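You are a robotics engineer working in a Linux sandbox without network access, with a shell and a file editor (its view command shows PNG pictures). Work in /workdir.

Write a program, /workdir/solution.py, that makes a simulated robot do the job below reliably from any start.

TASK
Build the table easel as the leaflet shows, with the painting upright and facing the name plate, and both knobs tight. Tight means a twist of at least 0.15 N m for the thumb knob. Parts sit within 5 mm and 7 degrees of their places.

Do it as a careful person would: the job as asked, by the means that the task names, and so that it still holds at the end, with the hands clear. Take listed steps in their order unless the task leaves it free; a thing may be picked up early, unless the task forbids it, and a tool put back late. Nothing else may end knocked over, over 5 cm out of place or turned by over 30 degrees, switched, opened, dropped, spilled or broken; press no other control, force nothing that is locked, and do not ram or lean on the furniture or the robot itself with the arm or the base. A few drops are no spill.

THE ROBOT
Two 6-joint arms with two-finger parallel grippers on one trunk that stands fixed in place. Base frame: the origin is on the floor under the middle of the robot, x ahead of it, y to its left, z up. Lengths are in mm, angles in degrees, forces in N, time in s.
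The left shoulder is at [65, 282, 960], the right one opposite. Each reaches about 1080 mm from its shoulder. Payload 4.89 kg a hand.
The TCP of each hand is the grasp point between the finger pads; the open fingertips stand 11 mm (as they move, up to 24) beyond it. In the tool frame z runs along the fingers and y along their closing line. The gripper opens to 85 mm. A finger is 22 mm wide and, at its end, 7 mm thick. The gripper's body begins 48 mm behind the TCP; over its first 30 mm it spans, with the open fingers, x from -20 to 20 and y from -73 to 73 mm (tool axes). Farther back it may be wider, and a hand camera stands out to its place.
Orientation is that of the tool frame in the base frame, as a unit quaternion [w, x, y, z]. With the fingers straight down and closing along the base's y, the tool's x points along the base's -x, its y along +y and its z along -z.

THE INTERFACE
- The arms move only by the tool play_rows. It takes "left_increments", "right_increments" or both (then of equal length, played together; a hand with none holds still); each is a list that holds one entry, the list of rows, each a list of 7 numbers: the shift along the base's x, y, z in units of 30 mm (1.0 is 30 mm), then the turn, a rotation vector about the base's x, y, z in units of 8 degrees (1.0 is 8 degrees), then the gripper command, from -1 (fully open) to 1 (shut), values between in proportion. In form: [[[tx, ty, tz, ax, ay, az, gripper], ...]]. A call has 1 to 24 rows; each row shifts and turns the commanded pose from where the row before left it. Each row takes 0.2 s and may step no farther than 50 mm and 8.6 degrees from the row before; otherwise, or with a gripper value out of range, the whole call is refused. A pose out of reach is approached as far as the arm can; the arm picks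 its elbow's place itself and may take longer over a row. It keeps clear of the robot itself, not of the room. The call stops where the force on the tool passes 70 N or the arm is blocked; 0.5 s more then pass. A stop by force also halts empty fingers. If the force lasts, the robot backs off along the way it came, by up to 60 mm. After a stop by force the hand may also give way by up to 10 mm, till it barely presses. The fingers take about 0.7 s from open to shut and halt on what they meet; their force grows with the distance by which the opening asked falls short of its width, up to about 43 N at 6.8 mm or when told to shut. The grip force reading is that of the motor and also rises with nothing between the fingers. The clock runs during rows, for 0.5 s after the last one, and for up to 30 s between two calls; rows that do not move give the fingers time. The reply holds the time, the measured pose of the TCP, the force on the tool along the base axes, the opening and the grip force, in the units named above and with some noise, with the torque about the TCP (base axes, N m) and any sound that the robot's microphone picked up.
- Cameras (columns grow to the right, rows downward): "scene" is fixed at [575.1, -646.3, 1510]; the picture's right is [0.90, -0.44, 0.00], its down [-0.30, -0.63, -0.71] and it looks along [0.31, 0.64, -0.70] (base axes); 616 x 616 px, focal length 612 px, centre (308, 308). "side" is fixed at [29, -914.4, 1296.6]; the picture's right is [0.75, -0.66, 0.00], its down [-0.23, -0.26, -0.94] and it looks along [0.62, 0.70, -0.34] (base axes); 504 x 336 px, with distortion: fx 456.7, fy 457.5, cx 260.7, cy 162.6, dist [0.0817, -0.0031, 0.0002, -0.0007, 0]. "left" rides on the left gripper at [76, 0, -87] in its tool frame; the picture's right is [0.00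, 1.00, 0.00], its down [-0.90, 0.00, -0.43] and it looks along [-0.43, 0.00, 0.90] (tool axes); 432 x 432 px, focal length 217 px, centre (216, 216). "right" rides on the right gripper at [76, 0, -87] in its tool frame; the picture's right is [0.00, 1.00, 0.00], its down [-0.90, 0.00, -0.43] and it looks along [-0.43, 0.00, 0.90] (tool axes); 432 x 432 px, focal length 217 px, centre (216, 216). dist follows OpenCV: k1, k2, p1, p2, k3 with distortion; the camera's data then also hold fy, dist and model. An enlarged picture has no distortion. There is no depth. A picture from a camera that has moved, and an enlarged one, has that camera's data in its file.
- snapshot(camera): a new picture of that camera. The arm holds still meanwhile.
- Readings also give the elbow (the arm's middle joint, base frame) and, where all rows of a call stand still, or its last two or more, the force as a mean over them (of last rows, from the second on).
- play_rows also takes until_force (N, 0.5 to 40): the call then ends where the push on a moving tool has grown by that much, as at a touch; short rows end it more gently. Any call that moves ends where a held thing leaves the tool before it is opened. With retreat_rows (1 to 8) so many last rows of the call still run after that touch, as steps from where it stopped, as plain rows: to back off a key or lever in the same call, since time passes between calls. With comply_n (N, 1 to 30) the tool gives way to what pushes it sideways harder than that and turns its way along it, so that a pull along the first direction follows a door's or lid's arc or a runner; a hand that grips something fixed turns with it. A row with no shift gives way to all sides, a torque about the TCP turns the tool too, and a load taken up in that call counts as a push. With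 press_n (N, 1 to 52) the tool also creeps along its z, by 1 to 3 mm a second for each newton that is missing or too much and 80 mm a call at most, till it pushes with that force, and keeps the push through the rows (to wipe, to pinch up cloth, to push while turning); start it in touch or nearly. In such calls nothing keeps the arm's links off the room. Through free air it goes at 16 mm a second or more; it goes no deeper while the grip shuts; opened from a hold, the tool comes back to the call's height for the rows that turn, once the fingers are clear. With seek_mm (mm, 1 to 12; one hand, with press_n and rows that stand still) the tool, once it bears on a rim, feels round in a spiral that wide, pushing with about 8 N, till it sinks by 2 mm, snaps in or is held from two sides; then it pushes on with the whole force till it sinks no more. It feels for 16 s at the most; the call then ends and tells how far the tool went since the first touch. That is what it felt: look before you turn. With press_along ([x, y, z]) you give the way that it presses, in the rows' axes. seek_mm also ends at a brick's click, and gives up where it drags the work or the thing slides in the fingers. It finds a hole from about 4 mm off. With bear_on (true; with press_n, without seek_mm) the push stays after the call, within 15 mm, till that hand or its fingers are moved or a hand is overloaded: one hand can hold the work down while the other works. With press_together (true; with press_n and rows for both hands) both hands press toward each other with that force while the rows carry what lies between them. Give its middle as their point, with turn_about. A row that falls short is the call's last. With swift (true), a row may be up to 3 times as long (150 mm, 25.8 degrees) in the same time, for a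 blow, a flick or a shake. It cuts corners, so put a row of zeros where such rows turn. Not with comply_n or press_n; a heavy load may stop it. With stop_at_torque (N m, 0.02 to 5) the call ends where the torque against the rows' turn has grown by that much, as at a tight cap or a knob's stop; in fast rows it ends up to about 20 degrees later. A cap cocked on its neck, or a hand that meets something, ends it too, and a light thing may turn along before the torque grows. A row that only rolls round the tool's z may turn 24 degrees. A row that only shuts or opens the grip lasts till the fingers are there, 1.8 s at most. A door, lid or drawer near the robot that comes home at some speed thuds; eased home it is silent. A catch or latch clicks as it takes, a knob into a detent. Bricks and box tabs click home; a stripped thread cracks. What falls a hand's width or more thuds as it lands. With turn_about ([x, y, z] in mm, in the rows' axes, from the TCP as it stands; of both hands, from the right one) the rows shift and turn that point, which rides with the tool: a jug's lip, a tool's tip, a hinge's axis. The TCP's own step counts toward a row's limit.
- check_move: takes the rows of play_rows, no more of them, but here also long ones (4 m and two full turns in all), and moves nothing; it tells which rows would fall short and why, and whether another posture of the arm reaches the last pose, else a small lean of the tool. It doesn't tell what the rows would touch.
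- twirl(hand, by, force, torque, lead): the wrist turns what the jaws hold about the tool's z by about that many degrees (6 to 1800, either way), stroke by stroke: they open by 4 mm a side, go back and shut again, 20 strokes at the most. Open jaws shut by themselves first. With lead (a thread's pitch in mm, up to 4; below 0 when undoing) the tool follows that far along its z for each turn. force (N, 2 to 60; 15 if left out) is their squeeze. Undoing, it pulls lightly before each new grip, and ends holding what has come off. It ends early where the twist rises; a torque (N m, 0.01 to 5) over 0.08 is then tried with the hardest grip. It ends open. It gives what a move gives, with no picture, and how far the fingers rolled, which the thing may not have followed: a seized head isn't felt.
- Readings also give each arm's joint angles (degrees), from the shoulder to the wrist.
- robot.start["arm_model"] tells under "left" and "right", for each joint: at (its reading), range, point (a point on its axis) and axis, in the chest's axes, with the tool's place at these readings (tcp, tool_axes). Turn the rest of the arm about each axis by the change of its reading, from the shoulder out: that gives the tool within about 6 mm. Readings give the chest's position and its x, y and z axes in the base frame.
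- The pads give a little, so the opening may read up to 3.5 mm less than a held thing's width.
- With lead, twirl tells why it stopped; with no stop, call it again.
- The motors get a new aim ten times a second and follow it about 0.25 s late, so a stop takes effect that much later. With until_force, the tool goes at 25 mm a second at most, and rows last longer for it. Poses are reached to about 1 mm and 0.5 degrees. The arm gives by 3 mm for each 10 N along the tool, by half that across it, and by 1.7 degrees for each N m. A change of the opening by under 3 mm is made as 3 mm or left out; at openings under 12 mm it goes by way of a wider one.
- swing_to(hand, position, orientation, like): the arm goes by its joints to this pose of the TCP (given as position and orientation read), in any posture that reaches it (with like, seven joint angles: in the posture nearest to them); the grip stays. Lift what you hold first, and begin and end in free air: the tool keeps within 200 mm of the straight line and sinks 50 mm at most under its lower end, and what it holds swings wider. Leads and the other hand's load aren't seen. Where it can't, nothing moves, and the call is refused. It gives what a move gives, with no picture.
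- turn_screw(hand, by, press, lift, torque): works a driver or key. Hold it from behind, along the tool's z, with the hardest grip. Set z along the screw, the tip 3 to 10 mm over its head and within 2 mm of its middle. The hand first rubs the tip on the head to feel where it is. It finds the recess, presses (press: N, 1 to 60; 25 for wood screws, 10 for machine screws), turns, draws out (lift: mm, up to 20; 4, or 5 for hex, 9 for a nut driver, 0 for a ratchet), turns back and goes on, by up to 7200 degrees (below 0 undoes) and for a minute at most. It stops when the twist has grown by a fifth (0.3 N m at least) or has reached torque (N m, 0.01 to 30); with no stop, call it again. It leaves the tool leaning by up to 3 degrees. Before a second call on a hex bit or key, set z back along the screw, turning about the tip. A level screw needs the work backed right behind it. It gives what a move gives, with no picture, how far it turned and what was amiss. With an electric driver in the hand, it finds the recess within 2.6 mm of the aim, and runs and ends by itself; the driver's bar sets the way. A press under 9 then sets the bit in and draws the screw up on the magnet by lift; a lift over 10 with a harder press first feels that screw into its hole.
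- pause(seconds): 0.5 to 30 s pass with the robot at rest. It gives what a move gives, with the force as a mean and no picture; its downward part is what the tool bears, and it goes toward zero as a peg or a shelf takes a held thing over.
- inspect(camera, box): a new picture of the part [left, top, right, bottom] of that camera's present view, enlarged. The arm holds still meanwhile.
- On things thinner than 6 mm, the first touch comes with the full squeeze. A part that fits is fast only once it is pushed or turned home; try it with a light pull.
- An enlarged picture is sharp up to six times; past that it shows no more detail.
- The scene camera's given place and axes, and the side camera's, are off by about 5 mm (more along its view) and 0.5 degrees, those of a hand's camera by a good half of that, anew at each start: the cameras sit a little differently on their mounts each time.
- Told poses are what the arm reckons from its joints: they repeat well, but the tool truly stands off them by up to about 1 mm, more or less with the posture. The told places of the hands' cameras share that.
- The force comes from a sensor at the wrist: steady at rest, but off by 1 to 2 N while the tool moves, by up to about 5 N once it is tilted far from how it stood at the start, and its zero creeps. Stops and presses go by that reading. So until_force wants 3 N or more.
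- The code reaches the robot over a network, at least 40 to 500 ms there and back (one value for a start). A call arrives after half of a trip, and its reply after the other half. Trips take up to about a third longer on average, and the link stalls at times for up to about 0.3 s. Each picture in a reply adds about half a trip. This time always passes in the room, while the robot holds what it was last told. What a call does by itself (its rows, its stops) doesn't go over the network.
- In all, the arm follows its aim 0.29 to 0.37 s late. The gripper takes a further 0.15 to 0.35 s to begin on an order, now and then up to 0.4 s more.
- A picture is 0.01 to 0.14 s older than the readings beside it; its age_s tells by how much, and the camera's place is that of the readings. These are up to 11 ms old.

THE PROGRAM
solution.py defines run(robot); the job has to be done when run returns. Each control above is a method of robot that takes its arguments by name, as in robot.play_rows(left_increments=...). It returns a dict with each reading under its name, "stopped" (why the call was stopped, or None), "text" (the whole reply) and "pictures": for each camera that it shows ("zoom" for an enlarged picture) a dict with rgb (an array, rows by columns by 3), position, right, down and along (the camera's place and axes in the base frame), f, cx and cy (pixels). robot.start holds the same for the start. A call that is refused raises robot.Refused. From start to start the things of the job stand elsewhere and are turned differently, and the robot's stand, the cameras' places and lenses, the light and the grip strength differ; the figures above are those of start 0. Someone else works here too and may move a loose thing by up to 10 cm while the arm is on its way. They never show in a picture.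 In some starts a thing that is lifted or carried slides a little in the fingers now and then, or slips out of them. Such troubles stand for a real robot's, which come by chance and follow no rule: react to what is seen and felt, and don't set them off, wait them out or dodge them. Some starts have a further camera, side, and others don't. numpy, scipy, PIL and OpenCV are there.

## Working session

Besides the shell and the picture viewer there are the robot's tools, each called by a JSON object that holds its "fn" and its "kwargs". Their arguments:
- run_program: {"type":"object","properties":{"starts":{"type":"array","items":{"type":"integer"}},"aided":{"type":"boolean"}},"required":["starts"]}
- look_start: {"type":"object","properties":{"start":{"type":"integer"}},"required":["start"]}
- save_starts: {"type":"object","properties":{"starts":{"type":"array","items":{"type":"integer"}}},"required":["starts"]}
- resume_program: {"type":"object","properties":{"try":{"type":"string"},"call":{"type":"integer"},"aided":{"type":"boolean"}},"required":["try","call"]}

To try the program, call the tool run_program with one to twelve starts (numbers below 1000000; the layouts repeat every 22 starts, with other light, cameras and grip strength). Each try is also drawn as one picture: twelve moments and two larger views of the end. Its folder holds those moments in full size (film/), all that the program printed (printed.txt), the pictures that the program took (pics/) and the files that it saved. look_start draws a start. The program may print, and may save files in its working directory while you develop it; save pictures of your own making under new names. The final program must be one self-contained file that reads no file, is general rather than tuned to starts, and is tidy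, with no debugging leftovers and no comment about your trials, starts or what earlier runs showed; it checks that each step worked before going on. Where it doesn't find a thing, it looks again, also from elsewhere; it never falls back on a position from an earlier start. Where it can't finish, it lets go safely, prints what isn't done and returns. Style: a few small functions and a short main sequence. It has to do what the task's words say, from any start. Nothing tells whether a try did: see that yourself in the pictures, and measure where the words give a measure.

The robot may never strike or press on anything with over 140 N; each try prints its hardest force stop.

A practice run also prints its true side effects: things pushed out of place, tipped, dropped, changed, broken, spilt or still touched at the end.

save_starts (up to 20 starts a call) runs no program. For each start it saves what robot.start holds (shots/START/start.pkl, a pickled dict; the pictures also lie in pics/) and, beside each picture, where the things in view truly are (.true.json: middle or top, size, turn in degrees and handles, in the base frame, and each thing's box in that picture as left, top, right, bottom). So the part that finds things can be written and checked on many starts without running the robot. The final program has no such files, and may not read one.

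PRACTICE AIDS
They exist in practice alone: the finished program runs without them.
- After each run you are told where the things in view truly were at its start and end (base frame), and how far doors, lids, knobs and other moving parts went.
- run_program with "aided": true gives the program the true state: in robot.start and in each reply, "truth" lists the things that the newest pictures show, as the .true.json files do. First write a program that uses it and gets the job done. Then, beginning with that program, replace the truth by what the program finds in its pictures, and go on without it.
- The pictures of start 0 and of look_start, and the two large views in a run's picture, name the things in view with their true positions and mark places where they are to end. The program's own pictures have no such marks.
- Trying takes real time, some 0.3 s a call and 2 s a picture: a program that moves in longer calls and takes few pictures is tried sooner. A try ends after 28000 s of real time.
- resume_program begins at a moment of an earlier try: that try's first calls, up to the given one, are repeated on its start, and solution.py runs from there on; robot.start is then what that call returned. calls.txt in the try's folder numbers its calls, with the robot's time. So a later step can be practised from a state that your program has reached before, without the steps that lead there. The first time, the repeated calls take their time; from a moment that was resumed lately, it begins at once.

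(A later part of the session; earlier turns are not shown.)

```bash
cd /workdir; ls; ls dev; wc -l dev/[a-g]_*.py; cat dev/build.sh; ls runs
```

```text
__pycache__
brief.sh
dev
dev_bak1
dev_bak2
dev_bak3
mont.py
pics
runs
shots
solution.py
start0
a_geometry.py
b_vision.py
build.sh
c_robot.py
d_plan.py
e_find.py
e_lost.py
f_job.py
g_main.py
lib.py
o_calib.py
o_dbg.py
o_drop.py
o_fing.py
o_hold.py
o_knob.py
o_lens.py
o_map.py
o_occ.py
o_plan.py
o_refit.py
o_resid.py
o_s.py
o_shape.py
o_shape2.py
o_shape3.py
o_show.py
o_stats.py
o_stud.py
o_tab.py
t_collect.py
t_drop.py
t_job.py
t_log.py
t_resume.py
t_truth.py
t_x.py
tables.pkl
util.py
x0.py
  270 dev/a_geometry.py
  162 dev/b_vision.py
  182 dev/c_robot.py
  202 dev/d_plan.py
  126 dev/e_find.py
   97 dev/e_lost.py
  358 dev/f_job.py
   43 dev/g_main.py
 1440 total
#!/bin/bash
cd /workdir/dev; cat [a-h]_*.py "$@" > ../solution.py; python -m py_compile ../solution.py && wc -l ../solution.py
002_start0
003_start0
004_start8
005_start13
006_start22
007_start0
007_start12
007_start3
007_start4
008_start0
009_start0
010_start0
011_start0
012_start0
013_start0
014_start1
014_start2
015_start14
015_start16
015_start18
015_start19
015_start23
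015_start25
015_start30
015_start34
015_start35
015_start44
015_start46
015_start48
016_start10
016_start11
016_start15
016_start17
016_start5
016_start6
016_start66
016_start67
016_start69
016_start7
016_start84
016_start9
018_start7
019_start100
019_start101
019_start102
019_start103
019_start104
019_start105
019_start106
019_start107
```

```bash
cd /workdir/dev; cat a_geometry.py b_vision.py
```

```text
"""Builds the table easel: posts, collars, ledge, painting, clamp bar, rail, knobs, crest, plate.

Poses are 4 x 4 matrices in the base frame (mm, degrees). A part's frame lies in the middle of
its underside, with x along its length and -y toward its front.
"""
from functools import cached_property
from itertools import chain, islice, product

import cv2
import numpy as np
from numpy.linalg import inv, norm
from numpy.lib.stride_tricks import sliding_window_view
from scipy.ndimage import gaussian_filter1d, maximum_filter, maximum_filter1d
from scipy.spatial.transform import Rotation

TABLE = 740.0
X, Y, Z = np.eye(3)


class Trouble(Exception):
    """A step did not work out; lost is a part that is not where it was thought to be."""

    def __init__(self, text, lost=None):
        super().__init__(text)
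        self.lost = lost


# ---------------------------------------------------------------- poses

def shift(x=0.0, y=0.0, z=0.0):
    T = np.eye(4)
    T[:3, 3] = x, y, z
    return T


def turn(vector, about=(0, 0, 0)):
    """Rotation by a rotation vector (degrees) about a point."""
    T = np.eye(4)
    T[:3, :3] = Rotation.from_rotvec(vector, degrees=True).as_matrix()
    T[:3, 3] = about - T[:3, :3] @ about
    return T


def carry(T, points):
    return np.asarray(points, float) @ T[:3, :3].T + T[:3, 3]


def gap(A, B):
    """Shift and rotation vector that lead from pose A to pose B."""
    return B[:3, 3] - A[:3, 3], Rotation.from_matrix(B[:3, :3] @ A[:3, :3].T).as_rotvec(degrees=True)


def line(A, B, step=40.0, angle=7.0):
    """Evenly spaced poses from A (left out) to B."""
    d, r = gap(A, B)
    n = int(max(norm(d) / step, norm(r) / angle)) + 1
    return [shift(*d * k / n) @ turn(r * k / n, A[:3, 3]) @ A for k in range(1, n + 1)]


def heading(T):
    return np.degrees(np.arctan2(T[1, 0], T[0, 0]))


def tool(point, yaw=0.0, lean=0.0):
    """Fingers down at a point; they lean toward the heading yaw, away from the camera."""
    return shift(*point) @ turn(yaw * Z) @ turn((180 - lean) * Y)


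def twist(slide=(0, 0, 0), axis=(0, 0, 0), about=(0, 0, 0)):
    """A small motion: a slide (mm) and a turn (degrees) about a point."""
    w = np.radians(axis)
    return np.r_[slide - np.cross(w, about), w]


def flow(motion):
    """The rigid motion that a twist leads to."""
    v, w = motion[:3], motion[3:]
    return shift(*v + np.cross(w, v) / 2 + np.cross(w, np.cross(w, v)) / 6) @ turn(np.degrees(w))


# ---------------------------------------------------------------- the parts' shapes

def oblong(lx, ly, z, x=0.0, y=0.0):
    return np.array([(x + a * lx / 2, y + b * ly / 2, z) for a, b in ((1, 1), (-1, 1), (-1, -1), (1, -1))])


def circle(r, z, n=12):
    a = (np.arange(n) + 0.5) * 2 * np.pi / n
    return np.c_[r * np.cos(a), r * np.sin(a), np.full(n, z)]


def edge(a, b, face, other, outline=False):
    """Samples along an edge: point, step to the next, normals of both faces, seen only as an outline."""
    n = max(2, round(norm(b - a) / 0.7))
    rest = np.r_[(b - a) / (n + 1), face / norm(face), other / norm(other), outline]
    return [np.r_[a + (b - a) * (k + 1) / (n + 1), rest] for k in range(n)]


def loft(*rings, round_=False):
    """Edges of the convex body that spans these polygons."""
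    rings = np.array(rings)
    along = np.roll(rings, -1, 1) - rings
    sides = np.cross(along[:-1], np.diff(rings, axis=0))
    cap = np.cross(along[0, 0], along[0, 1])
    faces = [np.tile(-cap, (rings.shape[1], 1)), *sides, np.tile(cap, (rings.shape[1], 1))]
    out = []
    for i, k in product(range(len(rings)), range(rings.shape[1])):
        out += edge(rings[i, k], rings[i, k] + along[i, k], faces[i][k], faces[i + 1][k])
        if i:
            out += edge(rings[i - 1, k], rings[i, k], faces[i][k], faces[i][k - 1], round_)
    return out


def block(lx, ly, top, bottom=0.0):
    return loft(oblong(lx, ly, bottom), oblong(lx, ly, top))


def rim(ring, normal=Z):
    return [s for a, b in zip(ring, np.roll(ring, -1, 0)) for s in edge(a, b, normal, normal)]


def bores(ring, depth, places):
    """Rims of holes that go right through, at these places along x."""
    return [s for x in places for s in rim(ring + (x, 0, depth)) + rim(ring + (x, 0, 0), -Z)]


SPAN = 88.0                              # posts to either side of the easel's middle
POST_LINE, SLOT_LINE = 7.0, -37.3        # sockets and name plate slot in the base
SHOULDER = 166.0                         # a post's wood; the stud stands on it
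HOLE, MORTISE = oblong(15.4, 15.4, 0), oblong(21.4, 7.4, 0)
DISC = circle(25, 0, n=24)[:, [1, 2, 0]] + (0, 0, 36)
STAMP = [oblong(64 - d, 18.6 - d, -3.1)[:, [0, 2, 1]] + 22 * Z for d in (0, 2.4)]
# Edges of one half of the open gripper that its own camera sees (tool frame).
JAW = np.array([
    [(11, -49.72, -25.5), (11, -49.47, 4.88)], [(11, -44.35, -25.72), (11, -44.37, 4.74)],
    [(11, -48.59, -26.97), (11, -44.59, -26.75)], [(8.56, -50.05, 10.81), (8.56, -44.48, 10.44)],
    [(-11, -42.97, -25.28), (-11, -42.98, 2.79)], [(4.98, -42.98, 10.74), (-5.01, -42.98, 10.74)],
    [(18.16, -31, -48.18), (18.16, -20.95, -59.94)], [(18.39, -39.55, -56.09), (18.39, -32.43, -64.44)],
    [(11.37, -14.59, -49.74), (11.37, -8.04, -49.75)], [(11.43, -6.96, -49.99), (11.43, -1.05, -51.58)],
    [(7.51, -66.49, -34.04), (7.51, -60.69, -31.85)], [(-10.05, -59.61, -54.09), (-10.05, -61.07, -42.72)]])
EDGES = {
    'base': block(230, 110, 30) + rim(oblong(72, 7.4, 30, 0, SLOT_LINE))
    + rim(oblong(15, 15, 30, SPAN, POST_LINE)) + rim(oblong(15, 15, 30, -SPAN, POST_LINE)),
    'post': loft(oblong(10, 10, 0), oblong(14, 14, 2), oblong(14, 14, SHOULDER - 2.7), oblong(10.4, 10.4, SHOULDER))
    + loft(circle(3, SHOULDER), circle(3, 184.6), circle(2, 186), round_=True),
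    'collar': block(27.5, 27.5, 19.75, 0.25) + bores(HOLE, 20, [0]),
    'ledge': block(220, 42, 18) + bores(HOLE, 18, [-SPAN, SPAN]) + rim(oblong(133, 10.6, 18)),
    'painting': block(130, 6, 90),
    'bar': block(220, 28, 16) + bores(HOLE, 16, [-SPAN, SPAN]) + rim(oblong(133, 10.6, 0), -Z),
    'rail': block(220, 26, 12) + bores(circle(4, 0, n=16), 12, [-SPAN, SPAN]) + bores(MORTISE, 12, [0]),
    'knob': loft(circle(13.5, 5.5), circle(13.5, 16), circle(9, 20), round_=True)
    + loft(circle(7.5, 0), circle(7.5, 5.5), round_=True),
    'crest': block(22, 7, 9) + block(30, 12, 15, 9) + loft(DISC - 6 * Y, DISC + 6 * Y, round_=True),
    'plate': block(70, 6, 34) + [s for ring in STAMP for s in rim(ring, -Y)],
    'post block': block(170, 60, 26),
    'panel block': block(170, 110, 18),
    'leaflet': block(196, 426, 268),
    'fingers': [s for a, b in np.r_[JAW, JAW * (1, -1, 1)] for s in edge(a, b, X, X)],
}
EDGES = {kind: np.array(samples) for kind, samples in EDGES.items()}
OUTLINE = {kind: samples[::13, :3] for kind, samples in EDGES.items()}
SIZE = {kind: np.ptp(samples[:, :3], axis=0) for kind, samples in EDGES.items()}
# Solid boxes of each kind of part: length, width, bottom, top.
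SOLIDS = {kind: [(lx, ly, 0, lz)] for kind, (lx, ly, lz) in SIZE.items()}
SOLIDS['fingers'] = []
SOLIDS['leaflet'] = [(196, 426, 0, 90), (132, 426, 90, 180), (68, 426, 180, 268)]
SOLIDS['post'] = [(10, 10, 0, SHOULDER), (14, 14, 2, SHOULDER - 3), (4.2, 4.2, SHOULDER, 184.6)]
SOLIDS['knob'] = [(11, 11, 0, 20), (19, 19, 5.5, 16), (26, 7, 5.5, 16), (7, 26, 5.5, 16)]
SOLIDS['crest'] = [(22, 7, 0, 9), (30, 12, 9, 56), (48, 12, 29, 43), (12, 12, 56, 60)]


class Part:
    def __init__(self, kind, T):
        self.kind, self.T = kind, T

    def at(self, x=0.0, y=0.0, z=0.0):
        return carry(self.T, (x, y, z))

    def middle(self):
        return self.at(z=SIZE[self.kind][2] / 2)

    def points(self):
        return carry(self.T, OUTLINE[self.kind])


class Solids:
    """The boxes of some parts, for questions of distance and of sight."""

    def __init__(self, parts):
        boxes = [(inv(p.T @ shift(z=(lo + hi) / 2)), (lx / 2, ly / 2, (hi - lo) / 2))
                 for p in parts for lx, ly, lo, hi in SOLIDS[p.kind]]
        self.frames = np.array([b[0] for b in boxes]).reshape(-1, 4, 4)
        self.half = np.array([b[1] for b in boxes]).reshape(-1, 1, 3)

    def local(self, points):
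        return points @ self.frames[:, :3, :3].transpose(0, 2, 1) + self.frames[:, None, :3, 3]

    def distance(self, points):
        out = np.abs(self.local(points)) - self.half
        return (norm(np.maximum(out, 0), axis=2) + np.minimum(out.max(2), 0)).min(0, initial=1e3)

    def hide(self, eye, points):
        start, half = self.local(eye[None]), self.half - 0.3
        ray = self.local(points) - start + 1e-9
        a, b = (-half - start) / ray, (half - start) / ray
        enter, leave = np.minimum(a, b).max(2), np.maximum(a, b).min(2)
        return ((enter < leave) & (enter < 1) & (leave > 0)).any(0)


# ---------------------------------------------------------------- the arm's shape

UPPER, FORE, ASIDE, WRIST, HAND = 425.0, 392.2, 133.3, 100.0, 242.0


def joints(side, T):
    """Swing, upper arm, elbow, wrist pitch, wrist yaw and roll (radians), or None if out of reach."""
    z = T[:3, 2]
    w = T[:3, 3] - HAND * z - (60, side * 420, 960)
    if np.hypot(w[0], w[1]) < 280:
        return None
    swing = np.arctan2(w[1], w[0]) + side * np.arcsin(ASIDE / np.hypot(w[0], w[1]))
    ahead, left = np.array([[np.cos(swing), np.sin(swing), 0], [-np.sin(swing), np.cos(swing), 0]])
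    link = np.array([-z[2] * left[1], z[2] * left[0], z[0] * left[1] - z[1] * left[0]])
    link /= norm(link) + 1e-9
    r, h = (w - WRIST * link) @ ahead, w[2] - WRIST * link[2]
    bend = (r * r + h * h - UPPER ** 2 - FORE ** 2) / (2 * UPPER * FORE)
    pitch = np.arctan2(link[2], link @ ahead)
    roll = np.arctan2(T[:3, 1] @ link, -T[:3, 0] @ link)
    if not -0.8 < bend < 0.985 or abs(roll) > 2.95 or abs(z @ left) > 0.88 or not -1.0 < pitch < 1.5:
        return None
    elbow = np.arccos(bend)
    upper = np.arctan2(r, h) - np.arctan2(FORE * np.sin(elbow), UPPER + FORE * bend)
    return np.array([swing, upper, elbow, pitch, np.arcsin(z @ left), roll])


def links(side, q):
    """Tool pose and the balls (x, y, z, radius) of forearm and wrist at these joint angles."""
    swing, upper, elbow, pitch, yaw, roll = q
    ahead, left = np.array([[np.cos(swing), np.sin(swing), 0], [-np.sin(swing), np.cos(swing), 0]])
    knee = (60, side * 420, 960) + UPPER * (np.sin(upper) * ahead + np.cos(upper) * Z)
    end = knee + FORE * (np.sin(upper + elbow) * ahead + np.cos(upper + elbow) * Z)
    link = np.cos(pitch) * ahead + np.sin(pitch) * Z
    z = np.cos(yaw) * (np.sin(pitch) * ahead - np.cos(pitch) * Z) + np.sin(yaw) * left
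    across = np.cos(yaw) * left - np.sin(yaw) * (np.sin(pitch) * ahead - np.cos(pitch) * Z)
    first = end - side * ASIDE * left
    T = shift(*first + WRIST * link + HAND * z)
    T[:3, :3] = np.c_[np.sin(roll) * across - np.cos(roll) * link, np.cos(roll) * across + np.sin(roll) * link, z]
    balls = np.r_[np.linspace(knee, end, 9), np.linspace(end + side * 30 * left, first, 5),
                  np.linspace(first - 30 * link, first + WRIST * link, 4), [first + WRIST * link - 30 * z]]
    return T, np.c_[balls, np.full(len(balls), 52.0)]


def fingertip(opening):
    """How far the fingertips stand beyond the TCP."""
    return np.sqrt(57.0 ** 2 - (opening / 2 - 5) ** 2) - 32.0


def gripper(opening):
    """Balls (x, y, z, radius) of the gripper in the tool frame."""
    tip, y = fingertip(opening), opening / 2
    finger = [(x, y + 3.5, tip - 3.5 - 7 * k, 3.6) for x in (-7.5, 0, 7.5) for k in range(5)]
    finger += [(x, y + dy, tip - dz, r) for x in (-6, 6)
               for dy, dz, r in ((8, 27, 7), (12, 40, 9), (22, 50, 11))]
    finger += [(x, dy, z, 13) for x in (-7, 7) for dy, z in
               ((10, -61), (28, -61), (44 + y * 0.38, tip - 66), (48 + y * 0.28, -75), (46 + y * 0.3, -92))]
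    finger += [(x, y + 10 + k * (6 - y), tip - 42 - k * (14 + tip), 9) for x in (-10, 10) for k in (0, 0.3, 0.6)]
    body = [(0, 0, -85, 27), (0, 0, -112, 39)] + [(0, 0, z, 43) for z in (-140, -170, -200)]
    body += [(x, dy, z, 13) for dy in (-7, 7) for x, z in ((-45, -102), (-45, -120), (50, -125))]
    body += [(x, dy, z, 12) for dy in (-9, 9) for x, z in ((80, -97), (73, -107), (87, -109), (80, -118))]
    return np.r_[finger, np.array(finger) * (1, -1, 1, 1), body]


# ---------------------------------------------------------------- fitting parts to pictures

class View:
    """A picture, its camera's pose, and the balls of the robot that may hide things in it."""

    def __init__(self, picture, eye, balls):
        self.rgb, self.eye, self.balls = picture['rgb'], eye, balls
        self.f, self.centre = picture['f'], np.array([picture['cx'], picture['cy']]) - 0.5

    @cached_property
    def image(self):
        return 16 * np.sqrt(self.rgb.astype(np.float32) + 8)

    def project(self, points):
        p = carry(inv(self.eye), points)
        return self.centre + self.f * p[..., :2] / np.maximum(p[..., 2:], 1)

    def sample(self, pixels):
        u, v = np.clip(pixels, -9, 9999).astype(np.float32).reshape(len(pixels), -1, 2).transpose(2, 0, 1)
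        values = cv2.remap(self.image, u, v, cv2.INTER_LINEAR, borderMode=cv2.BORDER_REPLICATE)
        return values.reshape(*pixels.shape[:-1], 3)

    def shows(self, points, border=5):
        """Which points lie in the picture and not behind the robot."""
        pixels = self.project(points)
        inside = ((pixels > border) & (pixels < np.array(self.rgb.shape[1::-1]) - border)).all(1)
        rays, balls = points[inside] - self.eye[:3, 3], self.balls[:, :3] - self.eye[:3, 3]
        along = np.clip(rays @ balls.T, 0, (rays ** 2).sum(1, keepdims=True)) / norm(rays, axis=1, keepdims=True)
        miss = (balls ** 2).sum(1) - 2 * along * (rays @ balls.T) / norm(rays, axis=1, keepdims=True) + along ** 2
        inside[inside] = (miss > (self.balls[:, 3] + 1) ** 2).all(1)
        return inside


def visible_edges(part, view, others):
    """Points, some 2 pixels apart, and directions of those edges of a part that the view shows."""
    samples, eye = EDGES[part.kind], view.eye[:3, 3]
    sight = carry(inv(part.T), eye) - samples[:, :3]
    one, two = ((samples[:, k:k + 3] * sight).sum(1) / norm(sight, axis=1) for k in (6, 9))
    samples = samples[(one * two < 0) | ((np.minimum(one, two) > 0.2) & (samples[:, 12] == 0))]
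    points, directions = carry(part.T, samples[:, :3]), samples[:, 3:6] @ part.T[:3, :3].T
    run = np.cumsum(np.minimum(norm(view.project(points + directions) - view.project(points), axis=1), 2))
    seen = np.diff(run // 2, prepend=0) > 0
    seen[seen] = view.shows(points[seen])
    seen[seen] = ~Solids([part, *others]).hide(eye, points[seen])
    return points[seen], directions[seen]


def edge_profiles(part, views, others, reach, most=800):
    """For visible edge points: pixels moved per unit twist, and the contrast across the edge."""
    gains, profiles = [np.zeros((0, 6))], [np.zeros((0, 2 * reach + 1))]
    edges = [visible_edges(part, view, others) for view in views]
    every = sum(len(points) for points, _ in edges) // most + 1
    for view, (points, directions) in zip(views, edges):
        points, directions = points[::every], directions[::every]
        if not len(points):
            continue
        pixels = view.project(points)
        along = view.project(points + directions) - pixels
        along /= norm(along, axis=1, keepdims=True) + 1e-9
        across = along[:, ::-1] * (1, -1)
        gain = np.stack([((view.project(points + 0.01 * e) - pixels) * across).sum(1) for e in (X, Y, Z)], 1) * 100
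        grid = (pixels[:, None, None] + np.arange(-reach - 3, reach + 4)[:, None, None] * across[:, None, None]
                + np.arange(-2, 3)[:, None] * along[:, None, None])
        contrast = norm(gaussian_filter1d(view.sample(grid).mean(2), 1.0, axis=1, order=1), axis=2)[:, 3:-3]
        gains.append(np.c_[gain, np.cross(points, gain)])
        profiles.append(contrast)
    return np.vstack(gains), np.vstack(profiles)


def edge_offsets(profiles, width):
    """Where the nearest clear edge lies in each profile (pixels), and how much it is trusted."""
    reach, rows = profiles.shape[1] // 2, np.arange(len(profiles))
    middle = profiles[:, 1:-1]
    peaks = middle * (middle >= profiles[:, :-2]) * (middle > profiles[:, 2:])
    best = (peaks * np.exp(-0.5 * (np.arange(1 - reach, reach) / width) ** 2)).argmax(1)
    a, b, c = (profiles[rows, best + k] for k in range(3))
    offsets = best + 1 - reach + np.clip(0.5 * (c - a) / (2 * b - a - c + 1e-6), -0.5, 0.5)
    clear = peaks[rows, best] ** 2 / (peaks[rows, best] ** 2 + 3.0 ** 2)
    return offsets, clear / (1 + (offsets / (0.6 * width)) ** 2) ** 2


def say(gains):
    """Each edge point's share in telling the freedoms apart: a few end points may outweigh a long side."""
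    share = (gains @ inv(gains.T @ gains + 30 * np.eye(gains.shape[1])) * gains).sum(1)
    share = np.minimum(share, 15 * share.mean()) + 0.25 * share.mean()
    return share / share.sum()


def best_steps(part, views, others, freedoms):
    """Distinct moves within the freedoms, best first, that lay the most edge points on contrast."""
    gains = edge_profiles(part, views, others, 1)[0] @ freedoms.T
    if len(gains) < 8:
        return
    reach = int(min(150, np.abs(gains).sum(1).max())) + 4
    chosen = np.searchsorted(np.cumsum(say(gains)), np.arange(0.5, 250) / 250)
    gains, profiles = gains[chosen], edge_profiles(part, views, others, reach)[1][chosen]
    spans, pitch = np.percentile(np.abs(gains), 90, axis=0), 1.5
    while np.prod(2 * (spans // pitch) + 1) > 12000:
        pitch *= 1.1
    slack = int(pitch * 0.5)
    support = maximum_filter1d(profiles / (profiles + 6.0), 2 * slack + 1, axis=1)
    support = gaussian_filter1d(support, 0.5 + slack / 2, axis=1)
    axes = [np.arange(-n, n + 1) / max(n, 1) for n in spans // pitch]
    grid = np.stack(np.meshgrid(*axes), -1).reshape(-1, len(axes))
    columns = np.clip(np.rint(grid @ gains.T).astype(int) + reach, 0, 2 * reach)
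    score = support[np.arange(len(gains)), columns].mean(1) * (1 - 0.02 * (grid ** 2).sum(1))
    while score.max() > 0:
        best = score.argmax()
        yield grid[best]
        score[np.percentile(np.abs(columns - columns[best]), 85, axis=1) < 1.5 * pitch + 2] = 0


def match(part, views, others, freedoms=None):
    """The share of a part's visible edges that the views show where they should be."""
    gains, profiles = edge_profiles(part, views, others, 9)
    if len(gains) < 8:
        return 0.0
    offsets, trust = edge_offsets(profiles, 1.5)
    return np.average((trust > 0.12) / (1 + (offsets / 1.3) ** 6), weights=None if freedoms is None else say(gains @ freedoms.T))


def fit(part, views, others, freedoms, tries=4, noise=2.0):
    """Moves a part onto its edges in the views, and gives its match there.

    freedoms are twists, each as large as its doubt; noise is the doubt of an edge point in pixels.
    """
    freedoms, best = np.array(freedoms), (0.0, 0.0, part.T)
    for moved in islice(best_steps(part, views, others, freedoms), tries):
        guess = Part(part.kind, flow(moved @ freedoms) @ part.T)
        moved = moved + 0.3 * next(best_steps(guess, views, others, 0.3 * freedoms), 0)
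        for width in (4.0, 3.0, 2.0, 2.0, 1.5):
            guess.T = flow(moved @ freedoms) @ part.T
            gains, profiles = edge_profiles(guess, views, others, 9)
            offsets, trust = edge_offsets(profiles, width)
            gains = gains @ freedoms.T
            weighted = gains.T * trust / noise ** 2
            moved += np.linalg.solve(weighted @ gains + np.eye(len(moved)), weighted @ offsets - moved)
        guess.T = flow(moved @ freedoms) @ part.T
        quality = match(guess, views, others, freedoms)
        best = max(best, (quality - 0.003 * moved @ moved, quality, guess.T), key=lambda option: option[0])
        if quality > 0.97:
            break
    _, quality, part.T = best
    return quality


def lying(part, mm=8.0, degrees=5.0, tilt=0.3, height=0.3):
    """Freedoms of a part that rests on something level: the doubts of place, turn, tilt and height."""
    foot = part.at()
    return [twist(mm * X), twist(mm * Y), twist(axis=degrees * Z, about=part.middle()), twist(height * Z),
            twist(axis=tilt * X, about=foot), twist(axis=tilt * Y, about=foot)]


def true_lens(picture, mount):
    """Where a hand's camera truly sits in the tool frame, from how it sees the open fingers."""
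    view, fingers = View(picture, mount, np.zeros((0, 4))), Part('fingers', np.eye(4))
    fit(fingers, [view], [], [twist(mm) for mm in (7 * X, 5 * Y, 9 * Z)])
    freedoms = [twist(2 * e) for e in (X, Y, Z)] + [twist(axis=0.25 * e, about=mount[:3, 3]) for e in (X, Y, Z)]
    quality = fit(fingers, [view], [], freedoms, noise=0.5)
    return inv(fingers.T) @ mount if quality > 0.7 else None
```

```bash
cd /workdir/dev; cat c_robot.py d_plan.py
```

```text
# ---------------------------------------------------------------- the hands

def camera_pose(picture):
    T = shift(*picture['position'])
    T[:3, :3] = Rotation.from_matrix(np.c_[picture['right'], picture['down'], picture['along']]).as_matrix()
    return T


class Hand:
    """One arm with its gripper and camera."""

    def __init__(self, cell, name, side):
        self.cell, self.name, self.side = cell, name, side
        self.aim = self.pose()                                  # the commanded pose
        self.opening, self.asked = 85.0, 85.0
        self.held = self.hold = None                            # a part, and its pose in the tool frame
        self.source = None                                      # where the held part came from
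        self.picture = cell.robot.start['pictures'][name]
        self.mount = inv(self.aim) @ camera_pose(self.picture)  # the camera as told
        self.lens = self.mount                                  # the camera as calibrated
        self.home = tool((440, side * 400, 1060))

    def reading(self, what):
        return self.cell.readings[f'{self.name}_{what}']

    def pose(self):
        T = shift(*self.reading('position'))
        T[:3, :3] = Rotation.from_quat(np.roll(self.reading('orientation'), -1)).as_matrix()
        return T

    def balls(self, T=None, opening=None):
        """The balls of gripper, wrist and forearm with the tool at T; None if out of reach."""
        q = joints(self.side, self.aim if T is None else T)
        if q is None and T is not None:
            return None
        balls = gripper(self.opening if opening is None else opening)
        balls[:, :3] = carry(self.aim if T is None else T, balls[:, :3])
        return balls if q is None else np.r_[balls, links(self.side, q)[1]]

    def occluders(self, T):
        """The gripper's balls that stand before its own camera."""
        balls = gripper(self.opening)
        balls = balls[norm(balls[:, :3] - self.lens[:3, 3], axis=1) > 45]
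        return np.c_[carry(T, balls[:, :3]), balls[:, 3]]

    def room(self, T, solids, opening=None, load=None):
        """The least distance of the arm at T, and of its load (tool frame), from the solids."""
        balls = self.balls(T, opening)
        if balls is None:
            return -1e3
        if load is not None:
            balls = np.r_[balls, np.c_[carry(T, load), np.zeros(len(load))]]
        return (np.minimum(solids.distance(balls[:, :3]), balls[:, 2] - TABLE + 4) - balls[:, 3]).min()

    def note(self, reply):
        self.cell.readings.update(reply)
        if self.held:
            self.held.T = self.pose() @ self.hold
        return reply['stopped']

    def follow(self, poses, rest=0, **options):
        """Plays rows through these poses and tells why they stopped early, if they did."""
        poses = list(poses) + [poses[-1] if poses else self.aim] * rest
        for i in range(0, len(poses), 24):
            path = [self.aim] + poses[i:i + 24]
            rows = [[*(d / 30).tolist(), *(r / 8).tolist(), 1 - self.asked / 42.5]
                    for d, r in map(gap, path, path[1:])]
            stopped = self.note(self.cell.robot.play_rows(**{f'{self.name}_increments': [rows]}, **options))
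            self.aim = self.pose() if stopped else path[-1]
            if stopped and "row's line" in stopped:
                way = path[-1][:3, 3] - path[0][:3, 3]
                self.aim = shift(*way * (way @ (self.aim - path[0])[:3, 3]) / (way @ way)) @ path[0]
            if self.held and ('left the tool' in (stopped or '') or self.reading('opening') < self.opening - 3.5):
                part, self.held = self.held, None
                raise Trouble(f'the {part.kind} slipped out of the fingers', part)
            if stopped:
                return stopped
        return None

    def move(self, T, step=40.0, rest=0):
        """Goes straight to T."""
        self.glide(line(self.aim, T, step), rest)

    def glide(self, poses, rest=0):
        stopped = self.follow(poses, rest)
        if stopped:
            raise Trouble(f'the {self.name} hand {stopped}')

    def open(self, opening):
        self.asked = float(np.clip(opening, 0, 85))
        self.follow([self.aim])
        self.opening = float(np.clip(self.reading('opening'), 0, 85))

    def raised(self, T, height):
        """Joint angles for T lifted by this much, and drawn in as far as the reach demands."""
        inward = (60, self.side * 420, T[2, 3]) - T[:3, 3]
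        for pull in range(0, 260, 20):
            q = joints(self.side, shift(*height * Z + pull * inward / norm(inward)) @ T)
            if q is not None:
                return q
        raise Trouble(f'the {self.name} hand cannot reach there')

    def route(self, goal):
        """Poses that lead to the goal, over the lowest height that clears everything."""
        solids = self.cell.solids(but=[self.held])
        load = carry(self.hold, OUTLINE[self.held.kind]) if self.held else None
        ends = [self.room(T, solids, load=load) for T in (self.aim, goal)]
        best = (-1e9, None)
        for height in (0, 830, 880, 930, 980, 1030, 1080, 1130, 1180):
            stops = [self.raised(T, max(0, h - T[2, 3])) for T, h in
                     ((self.aim, 0), (self.aim, height), (goal, height), (goal, 0))]
            path = []
            for a, b in zip(stops, stops[1:]):
                n = int(np.abs((b - a) * (1000, 900, 600, 400, 400, 200)).sum() / 22) + 1
                path += [links(self.side, a + (b - a) * k / n)[0] for k in range(1, n + 1)]
            spare = min(self.room(T, solids, load=load) - min(25, *(end - 2 + 0.25 * norm((T - E)[:3, 3])
                        for end, E in zip(ends, (self.aim, goal)))) for T in path)
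            best = max(best, (spare, path), key=lambda option: option[0])
            if spare >= 0:
                break
        rows = [self.aim]
        for T, following in zip(best[1], best[1][1:]):
            d, r = gap(rows[-1], following)
            if norm(d) > 44 or norm(r) > 8:
                rows += line(rows[-1], T, 46, 8.3)
        return rows[1:] + line(rows[-1], goal, 46, 8.3)

    def travel(self, goal, rest=0):
        """Goes to the goal through free air, with the other hand at home."""
        for other in self.cell.hands:
            if other is not self and goal is not self.home and norm((other.aim - other.home)[:3, 3]) > 5:
                other.travel(other.home)
        self.glide(self.route(goal), rest)
        d, r = gap(self.aim, self.pose())
        if rest and (norm(d) > 1.5 or norm(r) > 0.6):
            self.aim = self.pose()
            self.move(goal, rest=rest)

    def look(self, points=None, margin=0.0):
        """A picture from the hand's camera, enlarged to these points if any are given."""
        box = window(self.picture, self.aim @ self.lens, points, margin)
        picture = self.cell.robot.inspect(camera=self.name, box=box)['pictures']['zoom']
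        T = camera_pose(picture) @ inv(self.mount)
        view = View(picture, T @ self.lens, self.occluders(T))
        view.tool = T
        return view


def window(picture, eye, points, margin):
    """The square of a camera's picture that holds these points and a margin (mm) around them."""
    size = picture['rgb'].shape[0]
    if points is None:
        return [0, 0, size, size]
    p = carry(inv(eye), points)
    pixels = np.clip((picture['cx'], picture['cy']) + picture['f'] * p[:, :2] / np.maximum(p[:, 2:], 1), 0, size)
    side = int(np.clip(np.ptp(pixels, axis=0).max() + 2 * margin * picture['f'] / p[:, 2].mean(), size / 5, size))
    left, top = np.clip((pixels.min(0) + pixels.max(0) - side) / 2, 0, size - side).astype(int).tolist()
    return [left, top, left + side, top + side]


class Cell:
    """The robot and what it knows of the table."""

    def __init__(self, robot):
        self.robot, self.readings = robot, dict(robot.start)
        self.parts, self.seated, self.table = {}, [], None
        self.hands = [Hand(self, 'left', 1), Hand(self, 'right', -1)]

    def others(self, *but):
        return [part for part in self.parts.values() if part not in but]

    def solids(self, but=()):
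        return Solids(self.others(*but))

    def look(self, points=None, margin=0.0):
        """A picture from the scene camera, enlarged to these points if any are given."""
        start = self.robot.start['pictures']['scene']
        box = window(start, camera_pose(start), points, margin)
        picture = self.robot.inspect(camera='scene', box=box)['pictures']['zoom']
        return View(picture, camera_pose(picture), np.vstack([hand.balls() for hand in self.hands]))


# ---------------------------------------------------------------- planning

SOCKET = 6.0                             # the sockets' floor above the table
# The leaflet's steps in order: each part's seat in the base's frame.
SEATS = {
    'post 1': (SPAN, POST_LINE, SOCKET), 'post 2': (-SPAN, POST_LINE, SOCKET),
    'collar 1': (SPAN, POST_LINE, 30), 'collar 2': (-SPAN, POST_LINE, 30),
    'ledge': (0, POST_LINE, 50),
    'painting': (0, POST_LINE, 56),
    'bar': (0, POST_LINE, 137),
    'rail': (0, POST_LINE, SOCKET + SHOULDER),
    'knob 1': (SPAN, POST_LINE, SOCKET + SHOULDER + 12), 'knob 2': (-SPAN, POST_LINE, SOCKET + SHOULDER + 12),
    'crest': (0, POST_LINE, SOCKET + SHOULDER + 3),
    'plate': (0, SLOT_LINE, 20),
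}
# Heights above the table at which a part's underside is clear of everything that it goes onto.
ENTRY = {'post': 30, 'painting': 68, 'crest': SOCKET + SHOULDER + 12, 'plate': 30}
ENTRY.update(dict.fromkeys(('collar', 'ledge', 'bar', 'rail', 'knob'), SOCKET + 186))
# Turns about z under which a part looks the same.
ALIKE = {'post': (0, 90, 180, 270), 'collar': (0, 90, 180, 270), 'knob': range(0, 360, 30),
         'ledge': (0, 180), 'bar': (0, 180), 'rail': (0, 180), 'crest': (0, 180)}
FLAT = ('collar', 'knob', 'ledge', 'bar', 'rail')
LIFT = 30.0


class Grip:
    """Where the tool stands in a part's frame, the width that it holds, and how awkward that is."""

    def __init__(self, point, yaw, lean, width, depth=None, floor=2.5, cost=0.0):
        s, c = abs(np.sin(np.radians(lean))), np.cos(np.radians(lean))
        if depth is None:                # as deep as the floor allows
            depth = (point[2] - floor - 11 * s) / c
        self.T = tool(point, yaw, lean) @ shift(z=depth - fingertip(width))
        self.lean, self.width, self.open = lean, width, min(width + 18, 85)
        self.cost = cost + abs(lean) / 10


def bar_grips(width, height):
    return [Grip((x, 0, height / 2), yaw, lean, width, cost=abs(x) / 20)
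            for x in (0, -20, 20, -45, 45) for yaw in (0, 180) for lean in (0, 15, 30, -15, -30)]


def hole_grips(kind, y, hole):
    """Grips for dragging: a corner of one finger in a square hole, the other finger outside."""
    half, grips = SIZE[kind] / 2, []
    for end, lean in product((1, -1), (25, 35, 42)):
        s, c = np.sin(np.radians(lean)), np.cos(np.radians(lean))
        for out, wall in ((end * X, half[0] - SPAN), (Y, half[1] - y), (-Y, half[1] + y)):
            width = wall - hole / 2
            for ahead in (np.cross(out, Z), np.cross(Z, out)):
                corner = ((end * SPAN, y, 2 * half[2] + 1.2 - hole * s * c) + out * (wall - width / 2)
                          + ahead * hole * (s * s - 0.5))
                yaw = np.degrees(np.arctan2(ahead[1], ahead[0]))
                grips.append(Grip(corner + 11 * (c * ahead + s * Z), yaw, lean, width, 0, cost=40 / width))
                grips[-1].open = width + 8
    return grips


GRIPS = {
    'post': [Grip((0, 0, SHOULDER - 18), yaw, lean, 14, 14) for yaw in ALIKE['post'] for lean in (0, 15, 30, 40)],
    'collar': [Grip((0, 0, 12), yaw, lean, 28) for yaw in ALIKE['collar'] for lean in (0, 20, 35, 42, -35, -42)],
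    'knob': [Grip((0, 0, 11), yaw, lean, 26, floor=4 - abs(lean) / 25) for yaw in ALIKE['knob'] for lean in (0, 20, 38, -35)],
    'ledge': bar_grips(42, 18), 'bar': bar_grips(28, 16), 'rail': bar_grips(26, 12),
    'painting': [Grip((x, 0, 77), yaw, lean, 6, 13, cost=abs(x) / 20)
                 for x in (0, -30, 30) for yaw in (0, 180) for lean in (0, 15, 30)],
    'crest': [Grip((0, 0, 42), yaw, lean, 12, 12) for yaw in (0, 180) for lean in (0, 15, 30, 40)]
    + [Grip((0, 0, 36), yaw, lean, 50, 10, cost=6) for yaw in (90, 270) for lean in (0, 25)],
    'plate': [Grip((0, 0, 25), 90, lean, 70, floor=13) for lean in (15, 22, 30, 40)]
    + [Grip((0, 0, 25), 270, -36, 70, floor=13)],
}
DRAGS = {'base': hole_grips('base', POST_LINE, 15), 'ledge': hole_grips('ledge', 0, 15.4),
         'bar': hole_grips('bar', 0, 15.4)}


def strain(hand, poses, solids, opening):
    """How awkward these tool poses are for the arm; infinite if out of reach or in collision."""
    angles = [joints(hand.side, T) for T in poses]
    if any(q is None for q in angles):
        return np.inf
    room = min(hand.room(T, solids, opening) for T in poses)
    elbow, roll = np.degrees(min(q[2] for q in angles)), np.degrees(max(abs(q[5]) for q in angles))
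    return np.inf if room < 2 else max(0, 35 - elbow) / 5 + (roll / 110) ** 3 + max(0, 6 - room)


def plan_carry(cell, part, goal, rise, before, after, seating=True):
    """The best (cost, hand, grip, goal) to lift a part from among 'before' and lower it among 'after'.

    Without 'before', only the setting down is planned.
    """
    best = (np.inf, None, None, None)
    for grip, hand in product(GRIPS[part.kind], cell.hands):
        if grip.cost >= best[0] or (seating and part.kind == 'knob' and grip.lean):
            continue
        cost = grip.cost
        if before:
            cost += strain(hand, [shift(z=z) @ part.T @ grip.T for z in (0, LIFT)], before, grip.open)
        for yaw in ALIKE.get(part.kind, (0,)) if seating and before else (0,):
            if cost < best[0]:
                end = goal @ turn(yaw * Z)
                poses = [shift(z=z) @ end @ grip.T for z in np.linspace(0, rise, int(rise / 35) + 2)]
                total = cost + strain(hand, poses, after, min(grip.width + 8, 85))
                best = min(best, (total, hand, grip, end), key=lambda option: option[0])
    return best


def plan_seating(cell, name, site, away=(), source=None):
    """plan_carry for a step, with the easel built up to it on this site and some parts away."""
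    part, done = cell.parts[name], list(SEATS)[:list(SEATS).index(name)]
    built = [Part('base', site)] + [Part(cell.parts[n].kind, site @ shift(*SEATS[n])) for n in done]
    solids = Solids(built + cell.others(part, *away, *(cell.parts[n] for n in done + ['base'])))
    rise = ENTRY[part.kind] - SEATS[name][2] + 22
    source = source or (None if part in away else part)
    return plan_carry(cell, source or part, site @ shift(*SEATS[name]), rise, source and solids, solids)


def plan_drag(cell, part, goal, away=()):
    """The best (cost, hand, grip) to drag a part to the goal by one of its holes."""
    path, solids = [part.T] + line(part.T, goal, 30, 10), cell.solids(but=[part, *away])
    path += [shift(z=15) @ part.T, shift(z=15) @ goal]
    options = [(grip.cost + strain(hand, [T @ grip.T for T in path], solids, grip.open), hand, grip)
               for grip, hand in product(DRAGS[part.kind], cell.hands)]
    return min([(np.inf, None, None)] + options, key=lambda option: option[0])


def sweep(part, goal):
    return Solids([Part(part.kind, T) for T in [part.T] + line(part.T, goal, 20, 8)])


def on_table(cell, kind, T, margin):
    corners = carry(T, oblong(*SIZE[kind][:2], 0))[:, :2]
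    return ((corners > cell.table[0] + margin) & (corners < cell.table[1] - margin)).all()


def choose_site(cell):
    """Where both arms can work on the base, and the parts that have to make way for it."""
    base, options = cell.parts['base'], []
    others = cell.others(base)
    outlines = [part.points() for part in others]
    spots = [shift(x, y, TABLE) @ turn((heading(base.T) + yaw) * Z)
             for x, y, yaw in product(range(660, 841, 20), range(-160, 161, 20), range(-90, 91, 15))]
    for site in [base.T] + spots:
        posts = carry(site, [SEATS['post 1'], SEATS['post 2']])
        left, right = (norm(posts[:, :2] - (60, y), axis=1) for y in (420, -420))
        stretch = max(left.mean(), right.mean(), np.minimum(left, right).max())
        if stretch > 870 or not on_table(cell, 'base', site, 8):
            continue
        swept = sweep(base, site)
        tower = Solids([Part('rail', site @ shift(y=POST_LINE))])
        away = [part for part, outline in zip(others, outlines) if swept.distance(outline).min() < 10
                or (part.kind in FLAT and tower.distance(part.at()[None])[0] < 70)]
        if all(part.kind in FLAT for part in away):
            d, r = gap(base.T, site)
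            cost = 10 * len(away) + norm(d) / 50 + norm(r) / 30 + max(0, max(stretch, right.max()) - 830) / 8
            options.append((cost, site, away))
    best, tried = (np.inf, None, None), 0
    for cost, site, away in sorted(options, key=lambda option: option[0]):
        if site is not base.T:
            cost += plan_drag(cell, base, site, away)[0]
        for name in ('plate', 'knob 1', 'knob 2', 'painting', 'crest', *list(SEATS)[:5], 'bar', 'rail'):
            if cost < best[0]:
                step = plan_seating(cell, name, site, away)[0]
                if np.isinf(step) and cell.parts[name].kind in FLAT:
                    step = 10 + plan_seating(cell, name, site, [*away, cell.parts[name]])[0]
                cost += step * 0.5
        best = min(best, (cost, site, away), key=lambda option: option[0])
        tried += np.isfinite(best[0])
        if tried >= 12:
            break
    if best[1] is None:
        raise Trouble('there is no place for the base within reach of both arms')
    return best[1:]


def free_spots(cell, name, site, limit):
    """Places on the table, nearest first, that are out of the way and from which the part can be seated."""
    part, base = cell.parts[name], cell.parts['base']
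    taken, swept = cell.solids(but=[part]), sweep(base, site)
    outline = OUTLINE[part.kind]
    yaws = range(0, 360, 30) if part.kind != 'knob' else (heading(part.T),)
    spots = [(np.hypot(x - part.T[0, 3], y - part.T[1, 3]) + abs((yaw - heading(part.T) + 180) % 360 - 180) / 2, x, y, yaw)
             for x, y, yaw in product(range(600, 976, 25), range(-650, 651, 25), yaws)]
    for _, x, y, yaw in sorted(spots):
        T = shift(x, y, TABLE) @ turn(yaw * Z)
        if np.hypot(x - 60, abs(y) - 420) < 940 and on_table(cell, part.kind, T, 25):
            points = carry(T, outline)
            if min(taken.distance(points).min(), swept.distance(points).min()) > 24:
                if plan_seating(cell, name, site, source=Part(part.kind, T))[0] < limit:
                    yield T


def plan_relocation(cell, name, site):
    """The (spot, hand, grip) to carry a flat part to a free spot; without a hand if it has to be dragged."""
    part, solids = cell.parts[name], cell.solids(but=[cell.parts[name]])
    outlines = np.vstack([other.points() for other in cell.others(part)])
    for spot in chain(*(islice(free_spots(cell, name, site, limit), 150) for limit in (9, np.inf))):
        _, hand, grip, _ = plan_carry(cell, part, spot, LIFT, solids, solids, seating=False)
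        if hand or (part.kind in DRAGS and sweep(part, spot).distance(outlines).min() > 8
                    and plan_drag(cell, part, spot)[1]):
            return spot, hand, grip
    return None, None, None
```

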